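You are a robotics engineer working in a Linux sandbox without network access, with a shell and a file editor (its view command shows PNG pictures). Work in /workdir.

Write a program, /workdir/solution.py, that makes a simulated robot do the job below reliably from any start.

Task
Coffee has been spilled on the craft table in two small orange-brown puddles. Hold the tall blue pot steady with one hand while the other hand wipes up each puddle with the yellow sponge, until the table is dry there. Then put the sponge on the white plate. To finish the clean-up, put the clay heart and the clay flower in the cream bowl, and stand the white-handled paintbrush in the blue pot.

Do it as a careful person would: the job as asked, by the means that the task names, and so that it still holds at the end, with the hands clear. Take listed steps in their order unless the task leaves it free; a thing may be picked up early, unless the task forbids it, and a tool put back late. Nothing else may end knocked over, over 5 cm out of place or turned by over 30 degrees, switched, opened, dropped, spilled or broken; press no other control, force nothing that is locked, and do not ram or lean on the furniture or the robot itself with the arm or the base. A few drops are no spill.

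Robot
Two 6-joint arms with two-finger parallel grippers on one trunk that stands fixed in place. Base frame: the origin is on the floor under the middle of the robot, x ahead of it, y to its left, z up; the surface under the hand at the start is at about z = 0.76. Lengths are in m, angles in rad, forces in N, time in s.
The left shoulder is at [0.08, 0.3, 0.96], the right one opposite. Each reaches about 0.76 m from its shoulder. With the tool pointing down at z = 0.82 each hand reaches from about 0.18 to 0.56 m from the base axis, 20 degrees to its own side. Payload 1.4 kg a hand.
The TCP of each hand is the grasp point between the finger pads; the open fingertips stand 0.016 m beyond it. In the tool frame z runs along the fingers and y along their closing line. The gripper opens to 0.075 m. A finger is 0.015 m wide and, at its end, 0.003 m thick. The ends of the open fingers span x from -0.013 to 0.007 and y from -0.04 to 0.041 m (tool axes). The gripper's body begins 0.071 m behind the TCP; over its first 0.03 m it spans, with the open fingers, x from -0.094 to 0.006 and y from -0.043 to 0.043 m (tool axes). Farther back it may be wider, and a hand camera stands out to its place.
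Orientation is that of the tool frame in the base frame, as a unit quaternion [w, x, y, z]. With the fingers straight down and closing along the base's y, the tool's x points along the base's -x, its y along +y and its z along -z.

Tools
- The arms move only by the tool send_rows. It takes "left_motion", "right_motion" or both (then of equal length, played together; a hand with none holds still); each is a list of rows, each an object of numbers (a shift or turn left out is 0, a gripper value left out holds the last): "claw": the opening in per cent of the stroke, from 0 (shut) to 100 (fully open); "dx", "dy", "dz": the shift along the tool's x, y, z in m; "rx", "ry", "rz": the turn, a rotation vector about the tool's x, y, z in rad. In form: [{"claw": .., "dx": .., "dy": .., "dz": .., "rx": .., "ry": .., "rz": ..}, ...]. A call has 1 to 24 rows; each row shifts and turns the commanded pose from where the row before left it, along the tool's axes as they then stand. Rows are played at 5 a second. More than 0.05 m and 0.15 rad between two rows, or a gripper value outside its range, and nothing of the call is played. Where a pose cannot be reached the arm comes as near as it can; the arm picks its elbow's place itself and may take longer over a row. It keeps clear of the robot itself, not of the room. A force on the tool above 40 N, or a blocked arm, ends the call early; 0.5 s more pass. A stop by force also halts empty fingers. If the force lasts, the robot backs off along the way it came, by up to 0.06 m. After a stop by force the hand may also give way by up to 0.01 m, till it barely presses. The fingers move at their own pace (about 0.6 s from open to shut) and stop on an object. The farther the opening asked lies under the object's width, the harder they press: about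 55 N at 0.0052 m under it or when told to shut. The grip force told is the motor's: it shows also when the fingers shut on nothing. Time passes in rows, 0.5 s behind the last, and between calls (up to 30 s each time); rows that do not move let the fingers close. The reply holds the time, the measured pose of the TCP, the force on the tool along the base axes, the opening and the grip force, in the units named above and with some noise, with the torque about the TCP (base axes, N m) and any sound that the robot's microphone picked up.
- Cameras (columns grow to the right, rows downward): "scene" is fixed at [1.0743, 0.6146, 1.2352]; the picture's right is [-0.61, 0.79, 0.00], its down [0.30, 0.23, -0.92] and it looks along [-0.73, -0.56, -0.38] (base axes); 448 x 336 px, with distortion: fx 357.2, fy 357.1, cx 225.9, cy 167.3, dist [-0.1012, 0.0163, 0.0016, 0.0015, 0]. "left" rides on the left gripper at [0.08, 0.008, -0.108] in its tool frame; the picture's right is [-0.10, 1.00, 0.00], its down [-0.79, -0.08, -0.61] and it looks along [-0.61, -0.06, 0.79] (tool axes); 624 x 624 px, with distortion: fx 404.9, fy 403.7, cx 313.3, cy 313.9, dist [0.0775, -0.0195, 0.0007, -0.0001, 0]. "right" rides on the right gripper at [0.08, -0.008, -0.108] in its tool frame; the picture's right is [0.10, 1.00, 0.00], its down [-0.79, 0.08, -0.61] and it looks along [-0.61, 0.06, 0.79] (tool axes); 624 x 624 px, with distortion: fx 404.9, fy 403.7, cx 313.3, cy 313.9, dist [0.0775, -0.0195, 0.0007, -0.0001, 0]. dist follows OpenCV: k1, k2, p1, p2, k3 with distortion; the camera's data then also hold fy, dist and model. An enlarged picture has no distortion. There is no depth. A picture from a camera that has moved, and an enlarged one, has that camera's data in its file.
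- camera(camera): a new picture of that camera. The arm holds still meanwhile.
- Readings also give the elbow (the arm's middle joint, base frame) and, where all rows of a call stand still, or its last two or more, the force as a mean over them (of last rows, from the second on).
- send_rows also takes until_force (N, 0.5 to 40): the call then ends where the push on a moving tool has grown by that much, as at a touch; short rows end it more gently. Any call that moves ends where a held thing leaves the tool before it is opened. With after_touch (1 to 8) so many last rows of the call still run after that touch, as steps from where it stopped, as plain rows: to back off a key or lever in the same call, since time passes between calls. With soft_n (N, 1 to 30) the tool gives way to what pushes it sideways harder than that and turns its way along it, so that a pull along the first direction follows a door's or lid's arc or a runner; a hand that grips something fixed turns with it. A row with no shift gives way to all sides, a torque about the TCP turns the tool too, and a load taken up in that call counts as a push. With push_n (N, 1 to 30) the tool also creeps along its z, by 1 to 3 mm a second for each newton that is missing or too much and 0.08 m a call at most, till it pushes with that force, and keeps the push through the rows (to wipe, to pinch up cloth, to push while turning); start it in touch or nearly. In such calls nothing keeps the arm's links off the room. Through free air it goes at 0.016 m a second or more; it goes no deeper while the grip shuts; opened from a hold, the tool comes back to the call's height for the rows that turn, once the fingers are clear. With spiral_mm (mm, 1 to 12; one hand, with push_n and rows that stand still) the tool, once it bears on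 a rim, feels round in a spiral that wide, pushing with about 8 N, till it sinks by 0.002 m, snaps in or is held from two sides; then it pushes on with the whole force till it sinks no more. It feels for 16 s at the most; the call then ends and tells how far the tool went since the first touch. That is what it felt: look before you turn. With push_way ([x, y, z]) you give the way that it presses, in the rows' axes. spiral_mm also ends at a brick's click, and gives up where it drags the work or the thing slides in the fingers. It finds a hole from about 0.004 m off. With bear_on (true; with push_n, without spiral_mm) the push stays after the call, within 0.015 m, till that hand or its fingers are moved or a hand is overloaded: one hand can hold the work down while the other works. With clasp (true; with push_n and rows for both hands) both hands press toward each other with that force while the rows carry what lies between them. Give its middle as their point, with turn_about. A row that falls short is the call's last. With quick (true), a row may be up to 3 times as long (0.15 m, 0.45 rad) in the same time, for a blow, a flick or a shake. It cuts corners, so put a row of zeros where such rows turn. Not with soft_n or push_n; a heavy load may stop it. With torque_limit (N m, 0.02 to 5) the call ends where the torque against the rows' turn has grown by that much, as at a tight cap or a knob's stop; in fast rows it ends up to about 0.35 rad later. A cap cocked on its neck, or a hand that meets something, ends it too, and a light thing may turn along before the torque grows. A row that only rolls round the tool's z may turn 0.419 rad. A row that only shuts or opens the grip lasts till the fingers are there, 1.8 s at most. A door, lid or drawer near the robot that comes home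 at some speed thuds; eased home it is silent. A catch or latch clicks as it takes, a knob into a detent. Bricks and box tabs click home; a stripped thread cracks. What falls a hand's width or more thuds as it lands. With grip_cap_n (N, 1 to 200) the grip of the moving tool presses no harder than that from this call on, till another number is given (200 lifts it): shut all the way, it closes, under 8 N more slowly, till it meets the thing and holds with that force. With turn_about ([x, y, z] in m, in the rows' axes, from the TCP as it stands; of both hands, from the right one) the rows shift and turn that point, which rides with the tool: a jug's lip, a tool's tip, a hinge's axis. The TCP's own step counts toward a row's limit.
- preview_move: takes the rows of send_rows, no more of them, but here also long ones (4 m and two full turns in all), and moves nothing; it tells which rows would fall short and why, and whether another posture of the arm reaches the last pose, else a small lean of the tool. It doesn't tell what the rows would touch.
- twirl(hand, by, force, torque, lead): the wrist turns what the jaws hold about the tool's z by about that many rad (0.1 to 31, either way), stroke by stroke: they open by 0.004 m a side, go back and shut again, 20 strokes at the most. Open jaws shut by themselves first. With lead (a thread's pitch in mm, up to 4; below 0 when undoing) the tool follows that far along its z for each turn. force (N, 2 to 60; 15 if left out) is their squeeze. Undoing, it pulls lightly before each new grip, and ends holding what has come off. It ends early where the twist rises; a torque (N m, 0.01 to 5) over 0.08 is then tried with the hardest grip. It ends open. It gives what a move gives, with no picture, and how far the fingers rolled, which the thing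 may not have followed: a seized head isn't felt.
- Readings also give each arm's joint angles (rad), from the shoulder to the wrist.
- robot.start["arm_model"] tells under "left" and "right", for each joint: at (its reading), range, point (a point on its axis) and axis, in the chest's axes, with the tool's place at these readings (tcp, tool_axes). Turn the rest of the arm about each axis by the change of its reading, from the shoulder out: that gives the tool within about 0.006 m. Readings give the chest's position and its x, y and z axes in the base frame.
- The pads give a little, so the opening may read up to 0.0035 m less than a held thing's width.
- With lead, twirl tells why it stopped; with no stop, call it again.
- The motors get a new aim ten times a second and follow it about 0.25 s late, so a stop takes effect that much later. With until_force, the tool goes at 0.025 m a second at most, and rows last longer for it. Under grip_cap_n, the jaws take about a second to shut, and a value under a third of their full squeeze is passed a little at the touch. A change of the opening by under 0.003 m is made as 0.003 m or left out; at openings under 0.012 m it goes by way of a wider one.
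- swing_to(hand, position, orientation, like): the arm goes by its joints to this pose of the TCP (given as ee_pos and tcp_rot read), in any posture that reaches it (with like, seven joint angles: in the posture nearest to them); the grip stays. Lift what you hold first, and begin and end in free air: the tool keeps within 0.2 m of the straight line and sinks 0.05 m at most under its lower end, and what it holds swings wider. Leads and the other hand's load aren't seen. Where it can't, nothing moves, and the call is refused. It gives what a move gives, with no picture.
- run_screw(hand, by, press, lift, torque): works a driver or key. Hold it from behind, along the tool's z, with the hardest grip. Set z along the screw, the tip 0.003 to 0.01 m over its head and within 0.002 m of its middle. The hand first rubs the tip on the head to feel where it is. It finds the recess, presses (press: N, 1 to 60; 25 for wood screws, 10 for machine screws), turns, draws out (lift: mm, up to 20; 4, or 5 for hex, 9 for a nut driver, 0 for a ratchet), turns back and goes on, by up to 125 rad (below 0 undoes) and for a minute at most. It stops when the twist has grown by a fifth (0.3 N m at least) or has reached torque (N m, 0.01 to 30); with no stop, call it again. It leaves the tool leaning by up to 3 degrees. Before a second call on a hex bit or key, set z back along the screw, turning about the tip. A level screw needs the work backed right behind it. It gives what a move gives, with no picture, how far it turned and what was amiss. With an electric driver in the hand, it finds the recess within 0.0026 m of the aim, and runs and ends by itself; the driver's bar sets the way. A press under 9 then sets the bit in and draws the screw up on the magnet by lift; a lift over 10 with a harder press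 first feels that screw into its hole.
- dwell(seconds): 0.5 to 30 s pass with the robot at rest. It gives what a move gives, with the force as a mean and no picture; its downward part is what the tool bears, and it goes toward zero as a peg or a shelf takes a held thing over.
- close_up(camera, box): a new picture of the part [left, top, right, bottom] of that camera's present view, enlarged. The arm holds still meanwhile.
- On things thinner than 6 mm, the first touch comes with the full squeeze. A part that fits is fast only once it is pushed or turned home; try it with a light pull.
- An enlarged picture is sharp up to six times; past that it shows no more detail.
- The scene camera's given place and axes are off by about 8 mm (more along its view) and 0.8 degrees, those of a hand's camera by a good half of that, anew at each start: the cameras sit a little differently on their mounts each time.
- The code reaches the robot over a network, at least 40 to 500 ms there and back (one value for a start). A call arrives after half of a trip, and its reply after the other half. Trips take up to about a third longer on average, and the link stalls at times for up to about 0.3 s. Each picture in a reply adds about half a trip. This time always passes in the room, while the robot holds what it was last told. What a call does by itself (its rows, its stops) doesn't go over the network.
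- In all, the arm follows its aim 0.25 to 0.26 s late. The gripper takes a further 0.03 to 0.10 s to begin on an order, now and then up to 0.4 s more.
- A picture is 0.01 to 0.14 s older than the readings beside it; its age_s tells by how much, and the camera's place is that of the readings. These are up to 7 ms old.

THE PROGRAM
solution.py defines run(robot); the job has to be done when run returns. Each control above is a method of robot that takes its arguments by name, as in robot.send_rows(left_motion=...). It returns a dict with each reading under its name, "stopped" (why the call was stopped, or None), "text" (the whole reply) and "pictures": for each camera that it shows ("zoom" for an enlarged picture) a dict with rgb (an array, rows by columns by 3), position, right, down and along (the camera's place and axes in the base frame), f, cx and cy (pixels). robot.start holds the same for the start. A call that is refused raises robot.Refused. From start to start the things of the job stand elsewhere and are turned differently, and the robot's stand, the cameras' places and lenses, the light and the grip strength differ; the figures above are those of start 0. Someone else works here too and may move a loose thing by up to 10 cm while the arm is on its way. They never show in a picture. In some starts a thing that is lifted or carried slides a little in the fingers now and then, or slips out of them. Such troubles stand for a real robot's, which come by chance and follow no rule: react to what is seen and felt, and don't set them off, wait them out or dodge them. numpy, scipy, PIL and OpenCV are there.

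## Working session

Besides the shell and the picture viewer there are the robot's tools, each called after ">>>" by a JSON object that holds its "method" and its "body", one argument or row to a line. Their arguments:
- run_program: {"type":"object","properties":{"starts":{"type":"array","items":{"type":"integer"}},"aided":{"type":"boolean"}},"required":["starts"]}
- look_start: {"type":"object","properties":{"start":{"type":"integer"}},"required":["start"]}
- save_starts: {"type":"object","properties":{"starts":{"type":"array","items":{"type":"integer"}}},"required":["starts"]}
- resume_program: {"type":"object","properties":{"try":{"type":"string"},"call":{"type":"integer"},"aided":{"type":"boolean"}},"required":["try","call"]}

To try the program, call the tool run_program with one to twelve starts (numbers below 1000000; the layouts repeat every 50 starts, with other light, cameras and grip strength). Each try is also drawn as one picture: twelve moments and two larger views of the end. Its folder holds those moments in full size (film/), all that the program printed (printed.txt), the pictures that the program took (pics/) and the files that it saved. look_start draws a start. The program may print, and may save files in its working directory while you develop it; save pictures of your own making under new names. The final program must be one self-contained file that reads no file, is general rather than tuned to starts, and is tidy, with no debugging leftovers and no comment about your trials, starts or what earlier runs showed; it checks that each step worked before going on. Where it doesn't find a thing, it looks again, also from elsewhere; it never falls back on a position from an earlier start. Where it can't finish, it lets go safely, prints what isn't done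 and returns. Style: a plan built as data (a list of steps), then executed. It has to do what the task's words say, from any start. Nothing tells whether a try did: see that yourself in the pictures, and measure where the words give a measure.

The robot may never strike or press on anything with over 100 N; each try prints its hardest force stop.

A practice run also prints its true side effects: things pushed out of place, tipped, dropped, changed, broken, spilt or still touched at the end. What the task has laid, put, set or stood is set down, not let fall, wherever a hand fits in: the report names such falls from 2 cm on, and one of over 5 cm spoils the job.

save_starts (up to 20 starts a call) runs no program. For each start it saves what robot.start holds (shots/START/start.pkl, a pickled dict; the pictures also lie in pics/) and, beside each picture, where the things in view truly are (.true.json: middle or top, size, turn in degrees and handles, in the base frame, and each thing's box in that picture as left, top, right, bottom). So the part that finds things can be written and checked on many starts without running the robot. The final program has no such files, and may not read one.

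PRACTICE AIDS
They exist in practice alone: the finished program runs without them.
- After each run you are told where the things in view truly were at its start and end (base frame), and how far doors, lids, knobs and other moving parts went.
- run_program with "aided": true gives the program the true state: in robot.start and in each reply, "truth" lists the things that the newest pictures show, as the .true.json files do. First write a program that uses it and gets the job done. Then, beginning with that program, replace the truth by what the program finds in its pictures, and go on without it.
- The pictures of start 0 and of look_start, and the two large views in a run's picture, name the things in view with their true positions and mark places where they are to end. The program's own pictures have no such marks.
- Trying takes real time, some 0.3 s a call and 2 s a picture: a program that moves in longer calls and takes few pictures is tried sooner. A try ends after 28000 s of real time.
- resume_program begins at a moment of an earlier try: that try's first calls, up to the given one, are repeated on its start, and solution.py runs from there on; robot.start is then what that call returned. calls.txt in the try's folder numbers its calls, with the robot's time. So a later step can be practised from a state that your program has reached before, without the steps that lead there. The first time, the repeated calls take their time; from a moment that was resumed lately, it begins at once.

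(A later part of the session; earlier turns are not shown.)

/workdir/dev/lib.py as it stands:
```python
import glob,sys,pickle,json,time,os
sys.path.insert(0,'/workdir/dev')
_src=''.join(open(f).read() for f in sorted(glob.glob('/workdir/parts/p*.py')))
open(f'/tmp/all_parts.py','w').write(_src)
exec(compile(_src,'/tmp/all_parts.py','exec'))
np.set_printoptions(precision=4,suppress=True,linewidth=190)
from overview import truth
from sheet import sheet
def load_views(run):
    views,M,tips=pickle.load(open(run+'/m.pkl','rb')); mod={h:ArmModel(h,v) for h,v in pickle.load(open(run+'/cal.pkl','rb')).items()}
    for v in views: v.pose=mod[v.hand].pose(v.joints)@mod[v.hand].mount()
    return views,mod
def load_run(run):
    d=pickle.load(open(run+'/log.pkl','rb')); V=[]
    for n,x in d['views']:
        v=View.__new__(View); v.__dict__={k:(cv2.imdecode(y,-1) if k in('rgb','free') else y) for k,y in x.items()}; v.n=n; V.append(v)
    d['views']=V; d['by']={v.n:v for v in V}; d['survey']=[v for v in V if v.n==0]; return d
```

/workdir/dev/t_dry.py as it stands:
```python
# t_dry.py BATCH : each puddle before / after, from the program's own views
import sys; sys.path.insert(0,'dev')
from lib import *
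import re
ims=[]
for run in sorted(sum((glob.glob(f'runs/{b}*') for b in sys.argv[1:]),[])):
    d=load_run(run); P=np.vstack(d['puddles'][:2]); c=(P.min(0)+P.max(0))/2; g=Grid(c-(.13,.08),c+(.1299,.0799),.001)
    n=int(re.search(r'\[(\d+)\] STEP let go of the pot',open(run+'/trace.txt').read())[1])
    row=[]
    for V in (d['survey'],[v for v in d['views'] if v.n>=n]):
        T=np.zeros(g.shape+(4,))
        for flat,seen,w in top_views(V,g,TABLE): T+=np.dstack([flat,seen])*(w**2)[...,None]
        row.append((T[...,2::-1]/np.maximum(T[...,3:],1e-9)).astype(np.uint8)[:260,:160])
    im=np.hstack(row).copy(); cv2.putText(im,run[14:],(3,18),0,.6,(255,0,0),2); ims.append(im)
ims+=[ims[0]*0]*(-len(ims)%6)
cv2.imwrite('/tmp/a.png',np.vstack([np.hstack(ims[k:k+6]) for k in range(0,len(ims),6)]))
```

>>> {"method": "run_program", "body": {
  "starts": [278,282,283,284,285,286,287,289,300,301,302,303],
  "aided": true
}}

```text
start 278: the program ran to its end; ended at 507 s after 224 calls; force stops 0; side effects: none; picture: runs/039_start278/film.png
truly, at the start (base frame, m): brush pot middle [0.534, -0.178, 0.808], turned 159.0 degrees; sponge middle [0.513, 0.094, 0.776]; side plate middle [0.547, 0.363, 0.77], turned 114.0 degrees; clay heart middle [0.596, -0.322, 0.766], turned -152.0 degrees; cereal bowl middle [0.571, -0.454, 0.794], turned 174.0 degrees; clay flower middle [0.631, -0.18, 0.777], turned 180.0 degrees; flat paintbrush middle [0.404, -0.286, 0.764], turned 70.0 degrees; brush pot top [0.534, -0.178, 0.764], turned 159.0 degrees
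truly, at the end (base frame, m): brush pot middle [0.508, -0.179, 0.808], turned 160.0 degrees; sponge middle [0.55, 0.359, 0.782]; side plate middle [0.547, 0.363, 0.77], turned 114.0 degrees; cereal bowl middle [0.57, -0.455, 0.794], turned 174.0 degrees; clay flower middle [0.573, -0.457, 0.798], turned 136.0 degrees; flat paintbrush middle [0.518, -0.161, 0.845], turned 52.0 degrees; brush pot top [0.508, -0.179, 0.764], turned 160.0 degrees; right table drawer middle [0.579, -0.39, 0.653], slid to 0.0 (shut 0.0, open 0.33)
truly, parts that move: left table drawer slides from 0 (shut) to 330 (open) mm: 0 at the start, 0 to 0 on the way, 0 at the end; right table drawer slides from 0 (shut) to 330 (open) mm: 0 at the start, 0 to 0 on the way, 0 at the end; silver bottle flip lid turns from 0 (shut) to 150 (open) degrees: -0 at the start, -0 to -0 on the way, -0 at the end; raw sienna bottle flip lid turns from 0 (shut) to 150 (open) degrees: 0 at the start, 0 to 0 on the way, 0 at the end; snow white bottle flip lid turns from 0 (shut) to 150 (open) degrees: -0 at the start, -0 to -0 on the way, -0 at the end
stand the paintbrush in the pot: the fingers did not get round the brush
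All done.
cpu 81 MB 415

start 282: the program ran to its end; ended at 520 s after 224 calls; force stops 0; side effects: none; picture: runs/039_start282/film.png
truly, at the start (base frame, m): brush pot middle [0.487, -0.219, 0.808], turned 13.0 degrees; sponge middle [0.448, 0.09, 0.776]; side plate middle [0.518, 0.266, 0.77], turned -112.0 degrees; clay heart middle [0.59, -0.275, 0.766], turned 180.0 degrees; cereal bowl middle [0.415, -0.413, 0.794], turned 179.0 degrees; clay flower middle [0.579, -0.101, 0.777], turned 22.0 degrees; flat paintbrush middle [0.342, -0.188, 0.764], turned 60.0 degrees; brush pot top [0.487, -0.219, 0.764], turned 13.0 degrees; fine paintbrush middle [0.43, -0.783, 0.764], turned -89.0 degrees
truly, at the end (base frame, m): brush pot middle [0.488, -0.218, 0.808], turned 15.0 degrees; sponge middle [0.524, 0.265, 0.782]; side plate middle [0.518, 0.266, 0.77], turned -112.0 degrees; clay heart middle [0.416, -0.415, 0.774], turned 93.0 degrees; cereal bowl middle [0.415, -0.413, 0.794], turned 179.0 degrees; clay flower middle [0.416, -0.415, 0.798], turned 43.0 degrees; flat paintbrush middle [0.497, -0.237, 0.845], turned -62.0 degrees; brush pot top [0.488, -0.218, 0.764], turned 15.0 degrees; right table drawer middle [0.529, -0.39, 0.653], slid to 0.0 (shut 0.0, open 0.33)
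truly, parts that move: right table drawer slides from 0 (shut) to 330 (open) mm: 0 at the start, 0 to 0 on the way, 0 at the end; silver bottle flip lid turns from 0 (shut) to 150 (open) degrees: -0 at the start, -0 to -0 on the way, -0 at the end; raw sienna bottle flip lid turns from 0 (shut) to 150 (open) degrees: 0 at the start, 0 to 0 on the way, 0 at the end; snow white bottle flip lid turns from 0 (shut) to 150 (open) degrees: -0 at the start, -0 to -0 on the way, -0 at the end
put the clay flower in the bowl: stopped in row 6 (right hand): the held thing left the tool; the commanded pose is now the measured one
put the clay flower in the bowl: the flower is not seen where it was
All done.
cpu 80 MB 372

start 283: the program ran to its end; ended at 407 s after 196 calls; force stops 0; side effects: none; picture: runs/039_start283/film.png
truly, at the start (base frame, m): brush pot middle [0.597, -0.154, 0.808], turned -84.0 degrees; sponge middle [0.548, 0.14, 0.776]; side plate middle [0.558, 0.334, 0.77], turned -33.0 degrees; clay heart middle [0.69, -0.251, 0.766], turned 125.0 degrees; cereal bowl middle [0.638, -0.4, 0.794], turned -114.0 degrees; clay flower middle [0.678, -0.026, 0.777], turned 170.0 degrees; flat paintbrush middle [0.454, -0.284, 0.764], turned 112.0 degrees; brush pot top [0.597, -0.154, 0.764], turned -84.0 degrees
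truly, at the end (base frame, m): brush pot middle [0.596, -0.152, 0.808], turned -82.0 degrees; sponge middle [0.561, 0.334, 0.782]; side plate middle [0.558, 0.334, 0.77], turned -33.0 degrees; cereal bowl middle [0.637, -0.402, 0.794], turned -114.0 degrees; clay flower middle [0.636, -0.404, 0.798], turned 170.0 degrees; flat paintbrush middle [0.617, -0.155, 0.845], turned 4.0 degrees; brush pot top [0.596, -0.152, 0.764], turned -82.0 degrees
truly, parts that move: left table drawer slides from 0 (shut) to 330 (open) mm: 0 at the start, 0 to 0 on the way, 0 at the end; right table drawer slides from 0 (shut) to 330 (open) mm: 0 at the start, 0 to 0 on the way, 0 at the end; silver bottle flip lid turns from 0 (shut) to 150 (open) degrees: -0 at the start, -0 to -0 on the way, -0 at the end; raw sienna bottle flip lid turns from 0 (shut) to 150 (open) degrees: 0 at the start, 0 to 0 on the way, 0 at the end; snow white bottle flip lid turns from 0 (shut) to 150 (open) degrees: -0 at the start, -0 to -0 on the way, -0 at the end
All done.
cpu 62 MB 375

start 284: the program ran to its end; ended at 416 s after 201 calls; force stops 0; side effects: none; picture: runs/039_start284/film.png
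truly, at the start (base frame, m): brush pot middle [0.427, -0.148, 0.808], turned -106.0 degrees; sponge middle [0.455, 0.157, 0.776]; side plate middle [0.469, 0.408, 0.77], turned 23.0 degrees; clay heart middle [0.59, -0.225, 0.766], turned 180.0 degrees; cereal bowl middle [0.446, -0.283, 0.794], turned 89.0 degrees; clay flower middle [0.55, -0.123, 0.777], turned -7.0 degrees; flat paintbrush middle [0.337, -0.198, 0.764], turned 88.0 degrees; brush pot top [0.427, -0.148, 0.764], turned -106.0 degrees; fine paintbrush middle [0.43, -0.733, 0.764], turned -89.0 degrees; red paint dish middle [0.55, -0.63, 0.773], turned 180.0 degrees; wide paintbrush middle [0.47, -0.733, 0.764], turned -89.0 degrees
truly, at the end (base frame, m): brush pot middle [0.429, -0.138, 0.808], turned -117.0 degrees; sponge middle [0.47, 0.409, 0.782]; side plate middle [0.469, 0.408, 0.77], turned 23.0 degrees; clay heart middle [0.447, -0.283, 0.774], turned -178.0 degrees; cereal bowl middle [0.445, -0.284, 0.794], turned 90.0 degrees; clay flower middle [0.447, -0.289, 0.798], turned -133.0 degrees; flat paintbrush middle [0.449, -0.137, 0.845], turned -5.0 degrees; brush pot top [0.429, -0.138, 0.764], turned -117.0 degrees; right table drawer middle [0.529, -0.34, 0.653], slid to 0.0 (shut 0.0, open 0.33); left table drawer middle [0.53, 0.38, 0.653], slid to 0.0 (shut 0.0, open 0.33); red paint dish middle [0.55, -0.63, 0.773], turned 180.0 degrees; fine paintbrush middle [0.43, -0.733, 0.764], turned -89.0 degrees
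truly, parts that move: left table drawer slides from 0 (shut) to 330 (open) mm: 0 at the start, 0 to 0 on the way, 0 at the end; right table drawer slides from 0 (shut) to 330 (open) mm: 0 at the start, 0 to 0 on the way, 0 at the end; silver bottle flip lid turns from 0 (shut) to 150 (open) degrees: -0 at the start, -0 to -0 on the way, -0 at the end; raw sienna bottle flip lid turns from 0 (shut) to 150 (open) degrees: 0 at the start, 0 to 0 on the way, 0 at the end; snow white bottle flip lid turns from 0 (shut) to 150 (open) degrees: -0 at the start, -0 to -0 on the way, -0 at the end
All done.
cpu 67 MB 371

start 285: the program ran to its end; ended at 668 s after 266 calls; force stops 0; side effects: none; picture: runs/039_start285/film.png
truly, at the start (base frame, m): brush pot middle [0.458, -0.097, 0.808], turned -129.0 degrees; sponge middle [0.498, 0.14, 0.776]; side plate middle [0.567, 0.408, 0.77], turned 0.0 degrees; clay heart middle [0.64, -0.225, 0.766], turned 180.0 degrees; cereal bowl middle [0.53, -0.419, 0.794], turned 176.0 degrees; clay flower middle [0.615, -0.034, 0.777], turned 5.0 degrees; flat paintbrush middle [0.447, -0.25, 0.764], turned 143.0 degrees; brush pot top [0.458, -0.097, 0.764], turned -129.0 degrees
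truly, at the end (base frame, m): brush pot middle [0.446, -0.118, 0.808], turned -129.0 degrees; sponge middle [0.57, 0.408, 0.782]; side plate middle [0.567, 0.408, 0.77], turned 0.0 degrees; cereal bowl middle [0.53, -0.419, 0.794], turned 176.0 degrees; clay flower middle [0.527, -0.423, 0.798], turned -116.0 degrees; flat paintbrush middle [0.443, -0.097, 0.845], turned 96.0 degrees; brush pot top [0.446, -0.118, 0.764], turned -129.0 degrees; right table drawer middle [0.579, -0.34, 0.653], slid to 0.0 (shut 0.0, open 0.33)
truly, parts that move: left table drawer slides from 0 (shut) to 330 (open) mm: 0 at the start, 0 to 0 on the way, 0 at the end; right table drawer slides from 0 (shut) to 330 (open) mm: 0 at the start, 0 to 0 on the way, 0 at the end; raw sienna bottle flip lid turns from 0 (shut) to 150 (open) degrees: 0 at the start, 0 to 0 on the way, 0 at the end; snow white bottle flip lid turns from 0 (shut) to 150 (open) degrees: -0 at the start, -0 to -0 on the way, -0 at the end; stone taupe bottle flip lid turns from 0 (shut) to 150 (open) degrees: -0 at the start, -0 to -0 on the way, -0 at the end; silver bottle flip lid turns from 0 (shut) to 150 (open) degrees: -0 at the start, -0 to -0 on the way, -0 at the end
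hold the pot steady: the pot is not seen where it was
hold the pot steady: no hold on the pot leaves room to wipe
put the clay flower in the bowl: stopped in row 10 (right hand): the held thing left the tool; the commanded pose is now the measured one
All done.
cpu 108 MB 396

start 286: the program ran to its end; ended at 418 s after 190 calls; force stops 0; side effects: none; picture: runs/039_start286/film.png
truly, at the start (base frame, m): brush pot middle [0.435, -0.133, 0.808], turned -169.0 degrees; sponge middle [0.512, 0.147, 0.776]; side plate middle [0.501, 0.409, 0.77], turned -57.0 degrees; clay heart middle [0.628, -0.248, 0.766], turned -111.0 degrees; cereal bowl middle [0.527, -0.396, 0.794], turned -98.0 degrees; clay flower middle [0.607, -0.083, 0.777], turned -161.0 degrees; flat paintbrush middle [0.424, -0.267, 0.764], turned -18.0 degrees; brush pot top [0.435, -0.133, 0.764], turned -169.0 degrees; fine paintbrush middle [0.48, -0.733, 0.764], turned -89.0 degrees
truly, at the end (base frame, m): brush pot middle [0.437, -0.127, 0.808], turned -175.0 degrees; sponge middle [0.506, 0.41, 0.782]; side plate middle [0.501, 0.409, 0.77], turned -57.0 degrees; clay heart middle [0.528, -0.396, 0.774], turned -151.0 degrees; cereal bowl middle [0.527, -0.396, 0.794], turned -98.0 degrees; clay flower middle [0.529, -0.4, 0.798], turned 91.0 degrees; flat paintbrush middle [0.458, -0.126, 0.845], turned 2.0 degrees; brush pot top [0.437, -0.127, 0.764], turned -175.0 degrees; right table drawer middle [0.579, -0.34, 0.653], slid to 0.0 (shut 0.0, open 0.33)
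truly, parts that move: left table drawer slides from 0 (shut) to 330 (open) mm: 0 at the start, 0 to 0 on the way, 0 at the end; right table drawer slides from 0 (shut) to 330 (open) mm: 0 at the start, 0 to 0 on the way, 0 at the end; silver bottle flip lid turns from 0 (shut) to 150 (open) degrees: -0 at the start, -0 to -0 on the way, -0 at the end; raw sienna bottle flip lid turns from 0 (shut) to 150 (open) degrees: 0 at the start, 0 to 0 on the way, 0 at the end; snow white bottle flip lid turns from 0 (shut) to 150 (open) degrees: -0 at the start, -0 to -0 on the way, -0 at the end
All done.
cpu 65 MB 380

start 287: the program ran to its end; ended at 459 s after 199 calls; force stops 0; side effects: none; picture: runs/039_start287/film.png
truly, at the start (base frame, m): brush pot middle [0.508, -0.053, 0.808], turned -17.0 degrees; sponge middle [0.502, 0.195, 0.776]; side plate middle [0.553, 0.441, 0.77], turned -38.0 degrees; clay heart middle [0.64, -0.175, 0.766], turned 180.0 degrees; cereal bowl middle [0.553, -0.411, 0.794], turned -29.0 degrees; clay flower middle [0.616, -0.082, 0.777], turned -87.0 degrees; flat paintbrush middle [0.428, -0.171, 0.764], turned 78.0 degrees; brush pot top [0.508, -0.053, 0.764], turned -17.0 degrees
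truly, at the end (base frame, m): brush pot middle [0.51, -0.053, 0.808], turned -19.0 degrees; sponge middle [0.559, 0.442, 0.782]; side plate middle [0.553, 0.441, 0.77], turned -38.0 degrees; cereal bowl middle [0.553, -0.411, 0.794], turned -29.0 degrees; clay flower middle [0.551, -0.411, 0.798], turned -121.0 degrees; flat paintbrush middle [0.53, -0.061, 0.845], turned -6.0 degrees; brush pot top [0.51, -0.053, 0.764], turned -19.0 degrees; fine paintbrush middle [0.48, -0.683, 0.764], turned -89.0 degrees; red paint dish middle [0.6, -0.58, 0.773], turned 180.0 degrees; left table drawer middle [0.58, 0.43, 0.653], slid to 0.0 (shut 0.0, open 0.33); right table drawer middle [0.579, -0.29, 0.653], slid to 0.0 (shut 0.0, open 0.33)
truly, parts that move: left table drawer slides from 0 (shut) to 330 (open) mm: 0 at the start, 0 to 0 on the way, 0 at the end; right table drawer slides from 0 (shut) to 330 (open) mm: 0 at the start, 0 to 0 on the way, 0 at the end; raw sienna bottle flip lid turns from 0 (shut) to 150 (open) degrees: 0 at the start, 0 to 0 on the way, 0 at the end; silver bottle flip lid turns from 0 (shut) to 150 (open) degrees: -0 at the start, -0 to -0 on the way, -0 at the end; snow white bottle flip lid turns from 0 (shut) to 150 (open) degrees: -0 at the start, -0 to -0 on the way, -0 at the end
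All done.
cpu 67 MB 399

start 289: the program ran to its end; ended at 425 s after 196 calls; force stops 0; side effects: none; picture: runs/039_start289/film.png
truly, at the start (base frame, m): brush pot middle [0.483, -0.15, 0.808], turned -151.0 degrees; sponge middle [0.505, 0.103, 0.776]; side plate middle [0.441, 0.381, 0.77], turned -160.0 degrees; clay heart middle [0.552, -0.293, 0.766], turned -24.0 degrees; cereal bowl middle [0.56, -0.463, 0.794], turned -124.0 degrees; clay flower middle [0.619, -0.193, 0.777], turned -1.0 degrees; flat paintbrush middle [0.384, -0.259, 0.764], turned 100.0 degrees; brush pot top [0.483, -0.15, 0.764], turned -151.0 degrees
truly, at the end (base frame, m): brush pot middle [0.485, -0.148, 0.808], turned -154.0 degrees; sponge middle [0.447, 0.379, 0.782]; side plate middle [0.441, 0.381, 0.77], turned -160.0 degrees; cereal bowl middle [0.572, -0.381, 0.794], turned -118.0 degrees; clay flower middle [0.571, -0.377, 0.798], turned -58.0 degrees; flat paintbrush middle [0.504, -0.157, 0.845], turned -11.0 degrees; brush pot top [0.485, -0.148, 0.764], turned -154.0 degrees; right table drawer middle [0.579, -0.39, 0.653], slid to 0.0 (shut 0.0, open 0.33)
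truly, parts that move: left table drawer slides from 0 (shut) to 330 (open) mm: 0 at the start, 0 to 0 on the way, 0 at the end; right table drawer slides from 0 (shut) to 330 (open) mm: 0 at the start, 0 to 0 on the way, 0 at the end; silver bottle flip lid turns from 0 (shut) to 150 (open) degrees: -0 at the start, -0 to -0 on the way, -0 at the end; raw sienna bottle flip lid turns from 0 (shut) to 150 (open) degrees: 0 at the start, 0 to 0 on the way, 0 at the end; snow white bottle flip lid turns from 0 (shut) to 150 (open) degrees: -0 at the start, -0 to -0 on the way, -0 at the end
put the clay heart in the bowl: the bowl is not seen where it was
All done.
cpu 67 MB 377

start 300: the program ran to its end; ended at 404 s after 186 calls; force stops 0; side effects: none; picture: runs/039_start300/film.png
truly, at the start (base frame, m): brush pot middle [0.402, -0.208, 0.808], turned 84.0 degrees; sponge middle [0.461, 0.083, 0.776]; side plate middle [0.417, 0.313, 0.77], turned 26.0 degrees; clay heart middle [0.59, -0.275, 0.766], turned 180.0 degrees; cereal bowl middle [0.439, -0.463, 0.794], turned -68.0 degrees; clay flower middle [0.556, -0.115, 0.777], turned -118.0 degrees; flat paintbrush middle [0.397, -0.325, 0.764], turned 177.0 degrees; brush pot top [0.402, -0.208, 0.764], turned 84.0 degrees
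truly, at the end (base frame, m): brush pot middle [0.402, -0.207, 0.808], turned 84.0 degrees; sponge middle [0.419, 0.315, 0.782]; side plate middle [0.417, 0.313, 0.77], turned 26.0 degrees; clay heart middle [0.439, -0.464, 0.774], turned -177.0 degrees; cereal bowl middle [0.436, -0.466, 0.794], turned -67.0 degrees; clay flower middle [0.439, -0.47, 0.798], turned -135.0 degrees; flat paintbrush middle [0.418, -0.222, 0.845], turned -34.0 degrees; brush pot top [0.402, -0.207, 0.764], turned 84.0 degrees; right table drawer middle [0.529, -0.39, 0.653], slid to 0.0 (shut 0.0, open 0.33); tumbler middle [0.54, 0.66, 0.806], turned 180.0 degrees
truly, parts that move: silver bottle flip lid turns from 0 (shut) to 150 (open) degrees: -0 at the start, -0 to -0 on the way, -0 at the end; raw sienna bottle flip lid turns from 0 (shut) to 150 (open) degrees: 0 at the start, 0 to 0 on the way, 0 at the end; right table drawer slides from 0 (shut) to 330 (open) mm: 0 at the start, 0 to 0 on the way, 0 at the end
All done.
cpu 67 MB 387

start 301: the program ran to its end; ended at 497 s after 219 calls; force stops 0; side effects: none; picture: runs/039_start301/film.png
truly, at the start (base frame, m): brush pot middle [0.469, -0.256, 0.808], turned -110.0 degrees; sponge middle [0.498, 0.09, 0.776]; side plate middle [0.544, 0.375, 0.77], turned -92.0 degrees; clay heart middle [0.64, -0.275, 0.766], turned 180.0 degrees; cereal bowl middle [0.467, -0.471, 0.794], turned 133.0 degrees; clay flower middle [0.613, -0.138, 0.777], turned -165.0 degrees; flat paintbrush middle [0.417, -0.33, 0.764], turned 179.0 degrees; brush pot top [0.469, -0.256, 0.764], turned -110.0 degrees
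truly, at the end (base frame, m): brush pot middle [0.47, -0.255, 0.808], turned -109.0 degrees; sponge middle [0.551, 0.375, 0.782]; side plate middle [0.544, 0.375, 0.77], turned -92.0 degrees; clay heart middle [0.466, -0.469, 0.774], turned -114.0 degrees; cereal bowl middle [0.467, -0.471, 0.794], turned 133.0 degrees; clay flower middle [0.472, -0.472, 0.798], turned 120.0 degrees; flat paintbrush middle [0.454, -0.242, 0.845], turned 130.0 degrees; brush pot top [0.47, -0.255, 0.764], turned -109.0 degrees; right table drawer middle [0.579, -0.39, 0.653], slid to 0.0 (shut 0.0, open 0.33)
truly, parts that move: left table drawer slides from 0 (shut) to 330 (open) mm: 0 at the start, 0 to 0 on the way, 0 at the end; right table drawer slides from 0 (shut) to 330 (open) mm: 0 at the start, 0 to 0 on the way, 0 at the end; silver bottle flip lid turns from 0 (shut) to 150 (open) degrees: -0 at the start, -0 to -0 on the way, -0 at the end; raw sienna bottle flip lid turns from 0 (shut) to 150 (open) degrees: 0 at the start, 0 to 0 on the way, 0 at the end; snow white bottle flip lid turns from 0 (shut) to 150 (open) degrees: -0 at the start, -0 to -0 on the way, -0 at the end
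put the clay flower in the bowl: stopped in row 6 (right hand): the held thing left the tool; the commanded pose is now the measured one
stand the paintbrush in the pot: the brush has swivelled in the fingers
All done.
cpu 72 MB 403

start 302: the program ran to its end; ended at 532 s after 245 calls; force stops 0; side effects: none; picture: runs/039_start302/film.png
truly, at the start (base frame, m): brush pot middle [0.467, -0.101, 0.808], turned -35.0 degrees; sponge middle [0.463, 0.148, 0.776]; side plate middle [0.492, 0.347, 0.77], turned 157.0 degrees; clay heart middle [0.59, -0.225, 0.766], turned 180.0 degrees; cereal bowl middle [0.518, -0.438, 0.794], turned 139.0 degrees; clay flower middle [0.57, -0.067, 0.777], turned -178.0 degrees; flat paintbrush middle [0.358, -0.163, 0.764], turned -86.0 degrees; brush pot top [0.467, -0.101, 0.764], turned -35.0 degrees
truly, at the end (base frame, m): brush pot middle [0.46, -0.118, 0.808], turned -18.0 degrees; sponge middle [0.498, 0.349, 0.782]; side plate middle [0.492, 0.347, 0.77], turned 157.0 degrees; clay heart middle [0.519, -0.438, 0.774], turned 177.0 degrees; cereal bowl middle [0.518, -0.438, 0.794], turned 139.0 degrees; clay flower middle [0.523, -0.439, 0.798], turned 151.0 degrees; flat paintbrush middle [0.471, -0.1, 0.845], turned 53.0 degrees; brush pot top [0.46, -0.118, 0.764], turned -18.0 degrees; right table drawer middle [0.529, -0.34, 0.653], slid to 0.0 (shut 0.0, open 0.33); red paint dish middle [0.55, -0.63, 0.773], turned 180.0 degrees; fine paintbrush middle [0.43, -0.733, 0.764], turned -89.0 degrees
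truly, parts that move: left table drawer slides from 0 (shut) to 330 (open) mm: 0 at the start, 0 to 0 on the way, 0 at the end; right table drawer slides from 0 (shut) to 330 (open) mm: 0 at the start, 0 to 0 on the way, 0 at the end; silver bottle flip lid turns from 0 (shut) to 150 (open) degrees: -0 at the start, -0 to -0 on the way, -0 at the end; raw sienna bottle flip lid turns from 0 (shut) to 150 (open) degrees: 0 at the start, 0 to 0 on the way, 0 at the end; ivory bottle flip lid turns from 0 (shut) to 150 (open) degrees: -0 at the start, -0 to -0 on the way, -0 at the end
hold the pot steady: the pot is not seen where it was
hold the pot steady: no hold on the pot leaves room to wipe
All done.
cpu 104 MB 393

start 303: the program ran to its end; ended at 474 s after 195 calls; force stops 0; side effects: none; picture: runs/039_start303/film.png
truly, at the start (base frame, m): brush pot middle [0.565, -0.129, 0.808], turned -41.0 degrees; sponge middle [0.46, 0.152, 0.776]; side plate middle [0.413, 0.34, 0.77], turned -100.0 degrees; clay heart middle [0.59, -0.225, 0.766], turned 180.0 degrees; cereal bowl middle [0.389, -0.38, 0.794], turned -6.0 degrees; clay flower middle [0.558, -0.022, 0.777], turned 88.0 degrees; flat paintbrush middle [0.41, -0.182, 0.764], turned -156.0 degrees; brush pot top [0.565, -0.129, 0.764], turned -41.0 degrees; fine paintbrush middle [0.43, -0.733, 0.764], turned -89.0 degrees; red paint dish middle [0.55, -0.63, 0.773], turned 180.0 degrees; wide paintbrush middle [0.47, -0.733, 0.764], turned -89.0 degrees
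truly, at the end (base frame, m): brush pot middle [0.565, -0.128, 0.808], turned -41.0 degrees; sponge middle [0.417, 0.34, 0.782]; side plate middle [0.413, 0.34, 0.77], turned -100.0 degrees; cereal bowl middle [0.389, -0.38, 0.794], turned -6.0 degrees; clay flower middle [0.391, -0.373, 0.798], turned -43.0 degrees; flat paintbrush middle [0.539, -0.126, 0.853], turned 179.0 degrees; brush pot top [0.565, -0.128, 0.764], turned -41.0 degrees; right table drawer middle [0.529, -0.34, 0.653], slid to 0.0 (shut 0.0, open 0.33); red paint dish middle [0.55, -0.63, 0.773], turned 180.0 degrees; fine paintbrush middle [0.43, -0.733, 0.764], turned -89.0 degrees
truly, parts that move: left table drawer slides from 0 (shut) to 330 (open) mm: 0 at the start, 0 to 0 on the way, 0 at the end; right table drawer slides from 0 (shut) to 330 (open) mm: 0 at the start, 0 to 0 on the way, 0 at the end; raw sienna bottle flip lid turns from 0 (shut) to 150 (open) degrees: 0 at the start, 0 to 0 on the way, 0 at the end; silver bottle flip lid turns from 0 (shut) to 150 (open) degrees: -0 at the start, -0 to -0 on the way, -0 at the end; snow white bottle flip lid turns from 0 (shut) to 150 (open) degrees: -0 at the start, -0 to -0 on the way, -0 at the end; stone taupe bottle flip lid turns from 0 (shut) to 150 (open) degrees: -0 at the start, -0 to -0 on the way, -0 at the end
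put the clay flower in the bowl: stopped in row 2 (right hand): the held thing left the tool; the commanded pose is now the measured one
All done.
cpu 66 MB 398
```

```bash
cd /workdir && python dev/t_rel.py 039; python dev/t_dry.py 039; cat parts/p1_kin.py parts/p2_view.py
```

```text
12 [0. 0. 0.] lat [-4.5  -1.67 -0.5   0.98  2.  ] tip [21.  22.1 25.  31.9 33. ]
039_start285 lat -1.4 tip [19, 19, 23] bank -0.1 moves [[0.0, 0.0, -1.0], [0.0, 0.0, 0.0], [0.0, 0.0, 0.0]]
039_start286 lat -0.5 tip [19, 20, 28] bank 0.1 moves [[0.0, 0.0, -1.0], [0.0, 0.0, 0.0], [0.0, 0.0, 0.0]]
039_start287 lat -0.6 tip [20, 21, 22] bank -0.3 moves [[1.0, 0.0, -1.0], [0.0, 0.0, 0.0], [0.0, 0.0, 0.0]]
039_start289 lat -1.7 tip [26, 25, 32] bank 0.3 moves [[0.0, 0.0, -1.0], [0.0, 0.0, 0.0], [0.0, 0.0, 0.0]]
039_start300 lat -4.5 tip [20, 20, 23] bank 0.2 moves [[0.0, 1.0, 0.0], [0.0, 0.0, 0.0], [0.0, 0.0, 0.0]]
039_start301 lat 0.2 tip [25, 25, 33] bank -0.2 moves [[1.0, 0.0, -2.0], [0.0, 0.0, 0.0], [0.0, 0.0, 0.0]]
039_start302 lat -0.5 tip [19, 19, 26] bank 0.1 moves [[0.0, 0.0, -1.0], [0.0, 0.0, 0.0], [0.0, 0.0, 0.0]]
039_start303 lat 0.8 tip [18, 18, 24] bank -0.1 moves [[0.0, 0.0, -1.0], [0.0, 0.0, 0.0], [0.0, 0.0, 0.0]]
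"""Clean up the craft table: wipe the coffee, then put away sponge, clay pieces and brush.

The program first calibrates both arms from overlapping pictures of the table.  All
later poses are 4 x 4 matrices in that corrected base frame.  The job is the list PLAN
at the end of the file; each step looks, acts, and checks its own result.
"""
from collections import Counter
from contextlib import contextmanager, suppress
from copy import copy
from dataclasses import dataclass, replace
from functools import lru_cache
from itertools import combinations, product
from operator import itemgetter

import cv2
import numpy as np
from scipy.optimize import least_squares
from scipy.spatial import cKDTree
from scipy.spatial.distance import cdist
from scipy.spatial.transform import Rotation

# --------------------------------------------------------------------------- poses

TABLE = 0.76
SIDE = {"left": 1, "right": -1}
DEG = np.pi / 180
MIRROR = np.diag([1, -1, 1, 1])


def turn(axis, angle):
    """Rotation about the axis 'x', 'y' or 'z'; an array of angles gives an array of poses."""
    angle = np.asarray(angle, float)
    i, j = {"x": (1, 2), "y": (2, 0), "z": (0, 1)}[axis]
    pose = np.tile(np.eye(4), angle.shape + (1, 1))
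    pose[..., i, i] = pose[..., j, j] = np.cos(angle)
    pose[..., j, i] = np.sin(angle)
    pose[..., i, j] = -np.sin(angle)
    return pose


def shift(x=0.0, y=0.0, z=0.0):
    way = np.stack(np.broadcast_arrays(x, y, z), -1)
    pose = np.tile(np.eye(4), way.shape[:-1] + (1, 1))
    pose[..., :3, 3] = way
    return pose


def make_pose(position, rotation):
    pose = shift(*position)
    pose[:3, :3] = rotation.as_matrix()
    return pose


def twist_pose(twist):
    return make_pose(twist[:3], Rotation.from_rotvec(twist[3:]))


def twist_between(a, b):
    """Shift and rotation vector that lead from pose a to pose b, in a's axes."""
    step = np.linalg.inv(a) @ b
    return np.r_[step[:3, 3], Rotation.from_matrix(step[:3, :3]).as_rotvec()]


def apply(pose, points):
    return points @ np.swapaxes(pose[..., :3, :3], -1, -2) + pose[..., None, :3, 3]


def at_height(xy, z):
    xy = np.asarray(xy, float)
    return np.concatenate([xy, np.broadcast_to(z, xy.shape[:-1])[..., None]], -1)


def heading(angle):
    return np.stack([np.cos(angle), np.sin(angle)], -1)


def ring(xy, radius, z):
    return at_height(xy + radius * heading(np.linspace(0, 2 * np.pi, 16, endpoint=False)), z)


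def disc(xy, radius, z):
    return np.vstack([ring(xy, radius, z), ring(xy, radius / 2, z)[::2]])


def norm(vectors):
    return np.linalg.norm(vectors, axis=-1)


def wrap(angle, period=2 * np.pi):
    return (angle + period / 2) % period - period / 2


def every(*choices):
    """All combinations of the choices, as one array for each of them."""
    return np.array(list(product(*choices)), float).T


def tool_pose(position, yaw, tilt, bank=0.0, roll=0.0):
    """Fingers down and then swung forward by tilt, where forward is the heading yaw."""
    place = shift(*np.moveaxis(np.asarray(position, float), -1, 0))
    return place @ turn("z", yaw) @ turn("x", bank) @ turn("y", np.pi - tilt) @ turn("z", roll)


# ---------------------------------------------------------------------- kinematics
# Joint angles are kept with the right arm's signs for both arms.

SHOULDER = {hand: np.array([0.06, 0.3 * side, 0.96]) for hand, side in SIDE.items()}
SHOULDER_OUT, UPPER_ARM, FOREARM, WRIST_LINK = 0.02, 0.264, (0.245, 0.06), 0.074
WRIST_TO_TOOL = turn("y", np.pi / 2) @ shift(0.044, 0, 0.1663)
STRAIGHT_ELBOW = np.arctan2(FOREARM[1], FOREARM[0])
JOINT_LOW = np.array([-1.5, -1.536, STRAIGHT_ELBOW + 0.4, -1.536, 0.035, -2.059])
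JOINT_HIGH = np.array([1.5, 2.059, 3.054, 1.536, 3.106, 2.059])


def link_frames(hand, q):
    """Frames at the elbow, the wrist's pitch joint, the wrist's centre and the tool."""
    q = np.moveaxis(q, -1, 0)
    elbow = (shift(*SHOULDER[hand]) @ turn("z", q[0]) @ shift(SHOULDER_OUT)
             @ turn("y", q[1]) @ shift(z=UPPER_ARM) @ turn("y", q[2] - np.pi / 2))
    pitch = elbow @ shift(FOREARM[0], 0, FOREARM[1])
    wrist = pitch @ turn("y", q[3]) @ shift(WRIST_LINK)
    tool = wrist @ turn("z", np.pi / 2 - q[4]) @ turn("x", q[5]) @ WRIST_TO_TOOL
    return elbow, pitch, wrist, tool


def forward(hand, q):
    return link_frames(hand, q)[-1]


def inverse(hand, pose):
    """Joint angles for the pose; out of reach, the elbow comes out straight."""
    wrist = pose @ np.linalg.inv(WRIST_TO_TOOL)
    x, y, z = np.moveaxis(wrist[..., :3, 3] - SHOULDER[hand], -1, 0)
    base = np.arctan2(y, x)
    m = turn("z", -base) @ wrist
    pitch = np.arctan2(-m[..., 2, 0], m[..., 0, 0])
    out = np.hypot(x, y) - SHOULDER_OUT - WRIST_LINK * np.cos(pitch)
    up = z + WRIST_LINK * np.sin(pitch)
    fore = np.hypot(*FOREARM)
    cos = np.clip((out**2 + up**2 - UPPER_ARM**2 - fore**2) / (2 * UPPER_ARM * fore), -1, 1)
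    bend = np.arccos(cos)
    shoulder = np.arctan2(out, up) - np.arctan2(fore * np.sin(bend), UPPER_ARM + fore * cos)
    elbow = bend + STRAIGHT_ELBOW
    return np.stack([base, shoulder, elbow, pitch - shoulder - elbow + np.pi / 2,
                     np.arccos(np.clip(m[..., 1, 0], -1, 1)),
                     np.arctan2(-m[..., 1, 2], m[..., 1, 1])], -1)


def azimuth(hand, point):
    return np.arctan2(point[1] - SHOULDER[hand][1], point[0] - SHOULDER[hand][0])


def joint_room(q):
    """Angle left to the nearest joint limit."""
    return np.minimum(q - JOINT_LOW, JOINT_HIGH - q).min(-1)


class ArmModel:
    """How an arm and its camera truly stand, against what the motors read.

    The values are six joint offsets, four sags under the arm's weight, the camera's
    shift and turn on its mount, and a shift of the whole arm.
    """
    EXPECTED = np.r_[np.zeros(6), 0.019, 0.012, 0.008, 0.01, np.zeros(9)]
    SPREAD = np.r_[[0.003] * 3, [0.05] * 3, 0.005, 0.005, 0.002, 0.003,
                   [0.006] * 3, [0.007] * 3, [0.03] * 3]

    def __init__(self, hand, values=EXPECTED):
        self.hand, self.values = hand, values.copy()

    def joint_error(self, q):
        fore = q[..., 1] + q[..., 2] - np.pi / 2
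        wrist = np.cos(fore + q[..., 3]) * np.sin(q[..., 4])
        elbow = 0.25 * np.cos(fore - STRAIGHT_ELBOW) + 0.085 * wrist
        loads = np.stack([0.4 * np.sin(q[..., 1]) + elbow, elbow, wrist,
                          np.cos(q[..., 4]) * np.sin(fore + q[..., 3])], -1)
        error = np.zeros_like(q) + self.values[:6]
        error[..., 1:5] += loads * self.values[6:10]
        return error

    def pose(self, q):
        """The true tool pose at these readings."""
        return shift(*self.values[16:]) @ forward(self.hand, q + self.joint_error(q))

    def joints(self, pose):
        """The readings at which the tool truly has this pose."""
        q = inverse(self.hand, shift(*-self.values[16:]) @ pose)
        return q - self.joint_error(q)

    def mount(self):
        """The camera's pose in the tool frame."""
        side = SIDE[self.hand]
        axes = [[-0.0974 * side, 0.9952, 0.0], [-0.7873, -0.077 * side, -0.6117],
                [-0.6088, -0.0596 * side, 0.7911]]
        return make_pose(self.values[10:13] + [0.08, 0.0078 * side, -0.108],
                         Rotation.from_rotvec(self.values[13:16]) * Rotation.from_matrix(axes).inv())


# ------------------------------------------------------------------------ pictures

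def blur(image, sigma):
    return cv2.GaussianBlur(np.asarray(image, np.float32), (0, 0), sigma)


def grow(mask, pixels):
    """The mask widened by so many pixels, or narrowed if the number is negative."""
    kernel = cv2.getStructuringElement(cv2.MORPH_ELLIPSE, (2 * abs(pixels) + 1,) * 2)
    return (cv2.dilate if pixels > 0 else cv2.erode)(mask.astype(np.uint8), kernel) > 0


class Grid:
    """A patch of the table seen from above: rows run along x, columns along y."""

    def __init__(self, low, high, step):
        self.low, self.step = np.asarray(low, float), step
        self.xy = np.stack(np.meshgrid(*(np.arange(a, b, step) for a, b in zip(low, high)),
                                       indexing="ij"), -1)
        self.shape = self.xy.shape[:2]


class View:
    """A picture, the true pose of its camera, and the pixels that the hand leaves free."""

    def __init__(self, picture, hand=None):
        self.rgb, self.hand = np.ascontiguousarray(picture["rgb"]), hand
        self.focal = np.array([picture["f"], picture.get("fy", picture["f"])])
        self.centre = np.array([picture["cx"], picture["cy"]])
        self.dist = np.array(picture.get("dist", np.zeros(5)), float)
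        axes = Rotation.from_matrix([picture["right"], picture["down"], picture["along"]]).inv()
        self.pose = make_pose(picture["position"], axes)
        self.free = np.ones(self.rgb.shape[:2], np.uint8)
        if hand:
            self.joints = inverse(hand, self.pose @ np.linalg.inv(ArmModel(hand).mount()))

    def within(self, frame):
        view = copy(self)
        view.pose = np.linalg.inv(frame) @ self.pose
        return view

    def project(self, points):
        """Pixels of base-frame points; those far outside the lens's field go far off the picture."""
        x, y, z = np.moveaxis((points - self.pose[:3, 3]) @ self.pose[:3, :3], -1, 0)
        x, y = x / np.maximum(z, 1e-3), y / np.maximum(z, 1e-3)
        k1, k2, p1, p2, _ = self.dist
        r = np.minimum(x * x + y * y, 1.5)
        gain = 1 + k1 * r + k2 * r * r + np.clip(2 * (p1 * y + p2 * x), -0.01, 0.01)
        return np.stack([x * gain + p2 * r, y * gain + p1 * r], -1) * self.focal + self.centre

    def rays(self, pixels):
        """Directions in the camera's own axes."""
        lens = np.array([[self.focal[0], 0, self.centre[0]], [0, self.focal[1], self.centre[1]], [0, 0, 1]])
        flat = cv2.undistortPoints(np.array(pixels, float).reshape(-1, 1, 2), lens, self.dist)
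        return at_height(flat[:, 0], 1.0)

    def footprint(self, points):
        """Length of a level surface at these points that one pixel covers."""
        way = self.pose[:3, 3] - points
        return (way**2).sum(-1) / np.maximum(way[..., 2], 1e-4) / self.focal[0]

    def from_above(self, image, grid, z):
        """The image laid on the level plane z, and where that is really seen."""
        points = at_height(grid.xy, z)
        pixels = self.project(points).astype(np.float32)
        seen = cv2.remap(self.free, pixels, None, cv2.INTER_NEAREST) > 0
        steep = self.pose[2, 3] - z > 0.3 * norm(grid.xy - self.pose[:2, 3])
        flat = cv2.remap(image, pixels, None, cv2.INTER_LINEAR, borderMode=cv2.BORDER_REPLICATE)
        return flat, seen & steep & (self.footprint(points) < 0.003)


def meet_level(poses, rays, z):
    """Where rays, given in the axes of their cameras' poses, meet the level plane z."""
    way = (poses[..., :3, :3] @ rays[..., None])[..., 0]
    return poses[..., :2, 3] + way[..., :2] * ((z - poses[..., 2, 3]) / way[..., 2])[..., None]


# --------------------------------------------------------------------- calibration

OPEN_TIPS = np.array([[0.0053, -0.0385, 0.016], [0.0053, 0.0385, 0.016]])


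def gripper_mask(views):
    """Pixels that stay dark and grey in all these views of one hand at one opening."""
    images = np.array([blur(view.rgb, 1) for view in views])
    dark = ((images.max(-1) < 125) & (np.ptp(images, axis=-1) < 36)).all(0)
    _, labels = cv2.connectedComponents(grow(grow(dark, -1), 1).astype(np.uint8))
    low = labels[len(labels) * 2 // 3:]
    return np.isin(labels, 1 + np.flatnonzero(np.bincount(low.ravel())[1:] > 2000))


def fingertip_rays(view, mask):
    """Camera rays to the two open fingertips: the highest points of the gripper's mask."""
    mask = mask.copy()
    tips = []
    for _ in range(2):
        row = mask.any(1).argmax()
        first = mask[row].argmax()
        near = np.flatnonzero(mask[row:row + 2].any(0) & (abs(np.arange(mask.shape[1]) - first) < 12))
        tips.append([near.mean() if len(near) else 0, row - 0.5])
        mask[:, max(first - 110, 0):first + 110] = False
    return view.rays(sorted(tips))


def table_features(view):
    """Marks on the table in a view: their places, descriptors and camera rays."""
    grid = Grid((0.28, -0.75), (0.86, 0.75), 0.001)
    flat, seen = view.from_above(view.rgb, grid, TABLE)

    def smooth(image, sigma):
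        return blur(image * seen, sigma) / (blur(seen, sigma) + 1e-4)

    light = np.log(flat[..., 1:].mean(-1) + 10)
    detail = smooth(light, 1.2) - smooth(light, 6)
    detail *= seen / np.sqrt(smooth(detail**2, 10) + 1e-4)
    grey = np.clip(128 + 45 * detail, 0, 255).astype(np.uint8)
    sift = cv2.SIFT_create(2500, contrastThreshold=0.02, edgeThreshold=15)
    spots = sorted({(*k.pt, max(k.size, 4)) for k in sift.detect(grey, grow(seen, -7).astype(np.uint8))})
    if len(spots) < 20:
        return None
    spots, descriptors = sift.compute(grey, [cv2.KeyPoint(*spot, 0) for spot in spots])
    xy = grid.low + np.array([spot.pt[::-1] for spot in spots]) * grid.step
    return xy, descriptors, (at_height(xy, TABLE) - view.pose[:3, 3]) @ view.pose[:3, :3]


def match_views(views):
    """Marks seen in two views: both views' numbers and both rays."""
    features = [table_features(view) for view in views]
    matches = []
    for i, j in combinations([k for k, found in enumerate(features) if found], 2):
        (xy_a, desc_a, rays_a), (xy_b, desc_b, rays_b) = features[i], features[j]
        near = (norm(xy_a[:, None] - xy_b) < 0.09).astype(np.uint8)
        pairs = np.array([(m[0].queryIdx, m[0].trainIdx)
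                          for m in cv2.BFMatcher().knnMatch(desc_a, desc_b, 2, mask=near)
                          if len(m) == 2 and m[0].distance < min(250, 0.72 * m[1].distance)])
        if len(pairs) < 15:
            continue
        _, agree = cv2.findHomography(xy_a[pairs[:, 0]], xy_b[pairs[:, 1]], cv2.RANSAC, 0.003)
        if agree is not None and agree.sum() >= 15:
            pairs = pairs[agree.ravel() > 0]
            matches += [(i, j, rays_a[a], rays_b[b]) for a, b in pairs[::1 + len(pairs) // 120]]
    return [np.array(column) for column in zip(*matches)]


def fit_arms(views, matches, tips):
    """Arm models under which all views agree on the table, and the typical miss that is left."""
    first, second, rays_a, rays_b = matches
    size = len(ArmModel.SPREAD)
    joints = np.array([view.joints for view in views])
    is_left = np.array([view.hand == "left" for view in views])[:, None, None]

    def models(x):
        return {hand: ArmModel(hand, ArmModel.EXPECTED + ArmModel.SPREAD * x[k * size:(k + 1) * size])
                for k, hand in enumerate(SIDE)}

    def misses(x):
        poses = np.where(is_left, *(model.pose(joints) @ model.mount() for model in models(x).values()))
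        apart = meet_level(poses[first], rays_a, TABLE) - meet_level(poses[second], rays_b, TABLE)
        height = (poses[first, 2, 3] + poses[second, 2, 3]) / 2 - TABLE
        return apart * (0.3 / height)[:, None]

    def residuals(x, weight):
        parts = [x, (misses(x) * weight).ravel()]
        for hand, model in models(x).items():
            q = np.mean([view.joints for view in views if view.hand == hand], 0)
            parts.append((model.pose(q) - forward(hand, q))[:3, 3] / 0.005)
            if hand in tips:
                seen = meet_level(model.mount(), tips[hand], OPEN_TIPS[:, 2])
                parts.append((seen - OPEN_TIPS[:, :2]).ravel() / 0.0004)
        return np.concatenate(parts)

    x = np.zeros(2 * size)
    for scale in (0.1, 0.005, 0.002, 0.0015):
        weight = 1 / np.hypot(1, norm(misses(x)) / scale)[:, None] / 0.006
        x = least_squares(residuals, x, args=(weight,), max_nfev=6).x
    return models(x), np.median(norm(misses(x)))
```

View /tmp/a.png

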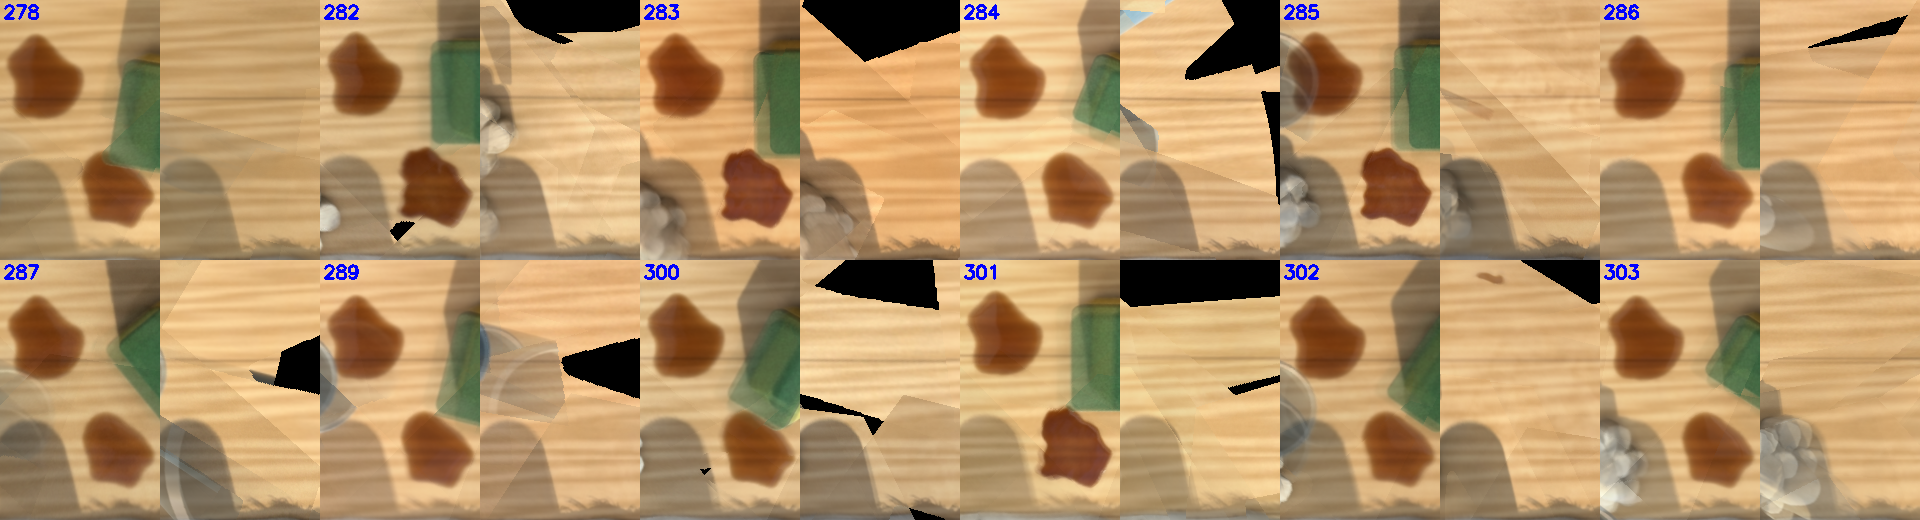

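```bash
cd /workdir && cat dev/t_dry.py; cat dev/t.sh; grep -n "STEP" runs/039_start302/trace.txt; sh dev/t.sh 039_start302 "wipe" "let go" | cut -c1-200 | head -120
```

```text
# t_dry.py BATCH : each puddle before / after, from the program's own views
import sys; sys.path.insert(0,'dev')
from lib import *
import re
ims=[]
for run in sorted(sum((glob.glob(f'runs/{b}*') for b in sys.argv[1:]),[])):
    d=load_run(run); P=np.vstack(d['puddles'][:2]); c=(P.min(0)+P.max(0))/2; g=Grid(c-(.13,.08),c+(.1299,.0799),.001)
    n=int(re.search(r'\[(\d+)\] STEP let go of the pot',open(run+'/trace.txt').read())[1])
    row=[]
    for V in (d['survey'],[v for v in d['views'] if v.n>=n]):
        T=np.zeros(g.shape+(4,))
        for flat,seen,w in top_views(V,g,TABLE): T+=np.dstack([flat,seen])*(w**2)[...,None]
        row.append((T[...,2::-1]/np.maximum(T[...,3:],1e-9)).astype(np.uint8)[:260,:160])
    im=np.hstack(row).copy(); cv2.putText(im,run[14:],(3,18),0,.6,(255,0,0),2); ims.append(im)
ims+=[ims[0]*0]*(-len(ims)%6)
cv2.imwrite('/tmp/a.png',np.vstack([np.hstack(ims[k:k+6]) for k in range(0,len(ims),6)]))
echo "== $1"; sed -n "/STEP $2/,/STEP $3/p" /workdir/runs/$1/trace.txt | grep -v "flower(-\?0.0" | cut -c1-150
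1:[0] STEP look over the table
10:[28] STEP find the puddles
12:[28] STEP take the sponge
19:[38] STEP hold the pot steady
56:[98] STEP wipe the puddles dry
65:[124] STEP let go of the pot
66:[128] STEP put the sponge on the plate
78:[148] STEP put the clay heart in the bowl
94:[178] STEP put the clay flower in the bowl
109:[211] STEP stand the paintbrush in the pot
125:[241] STEP take the hands clear
== 039_start302
[98] STEP wipe the puddles dry
[105]    inhand sponge [-1.  5. -1.] tilt None 4 w 0.046 at [0.462 0.004 0.776]
[106]    inhand sponge [-8. -1.  2.] tilt None 3 w 0.0462 at [0.464 0.018 0.776]
[109]    inhand sponge [-2. -0.  5.] tilt None 1 w 0.046 at [0.399 0.039 0.796]
[111]    wet 0
[116]    inhand sponge [-7.  6. -0.] tilt None 2 w 0.046 at [0.573 0.094 0.777]
[118]    inhand sponge [-6.  2.  1.] tilt None 1 w 0.0462 at [0.546 0.077 0.776]
[120]    inhand sponge [-4.  1.  4.] tilt None 1 w 0.046 at [0.529 0.078 0.795]
[124]    wet 0
[124] STEP let go of the pot
```

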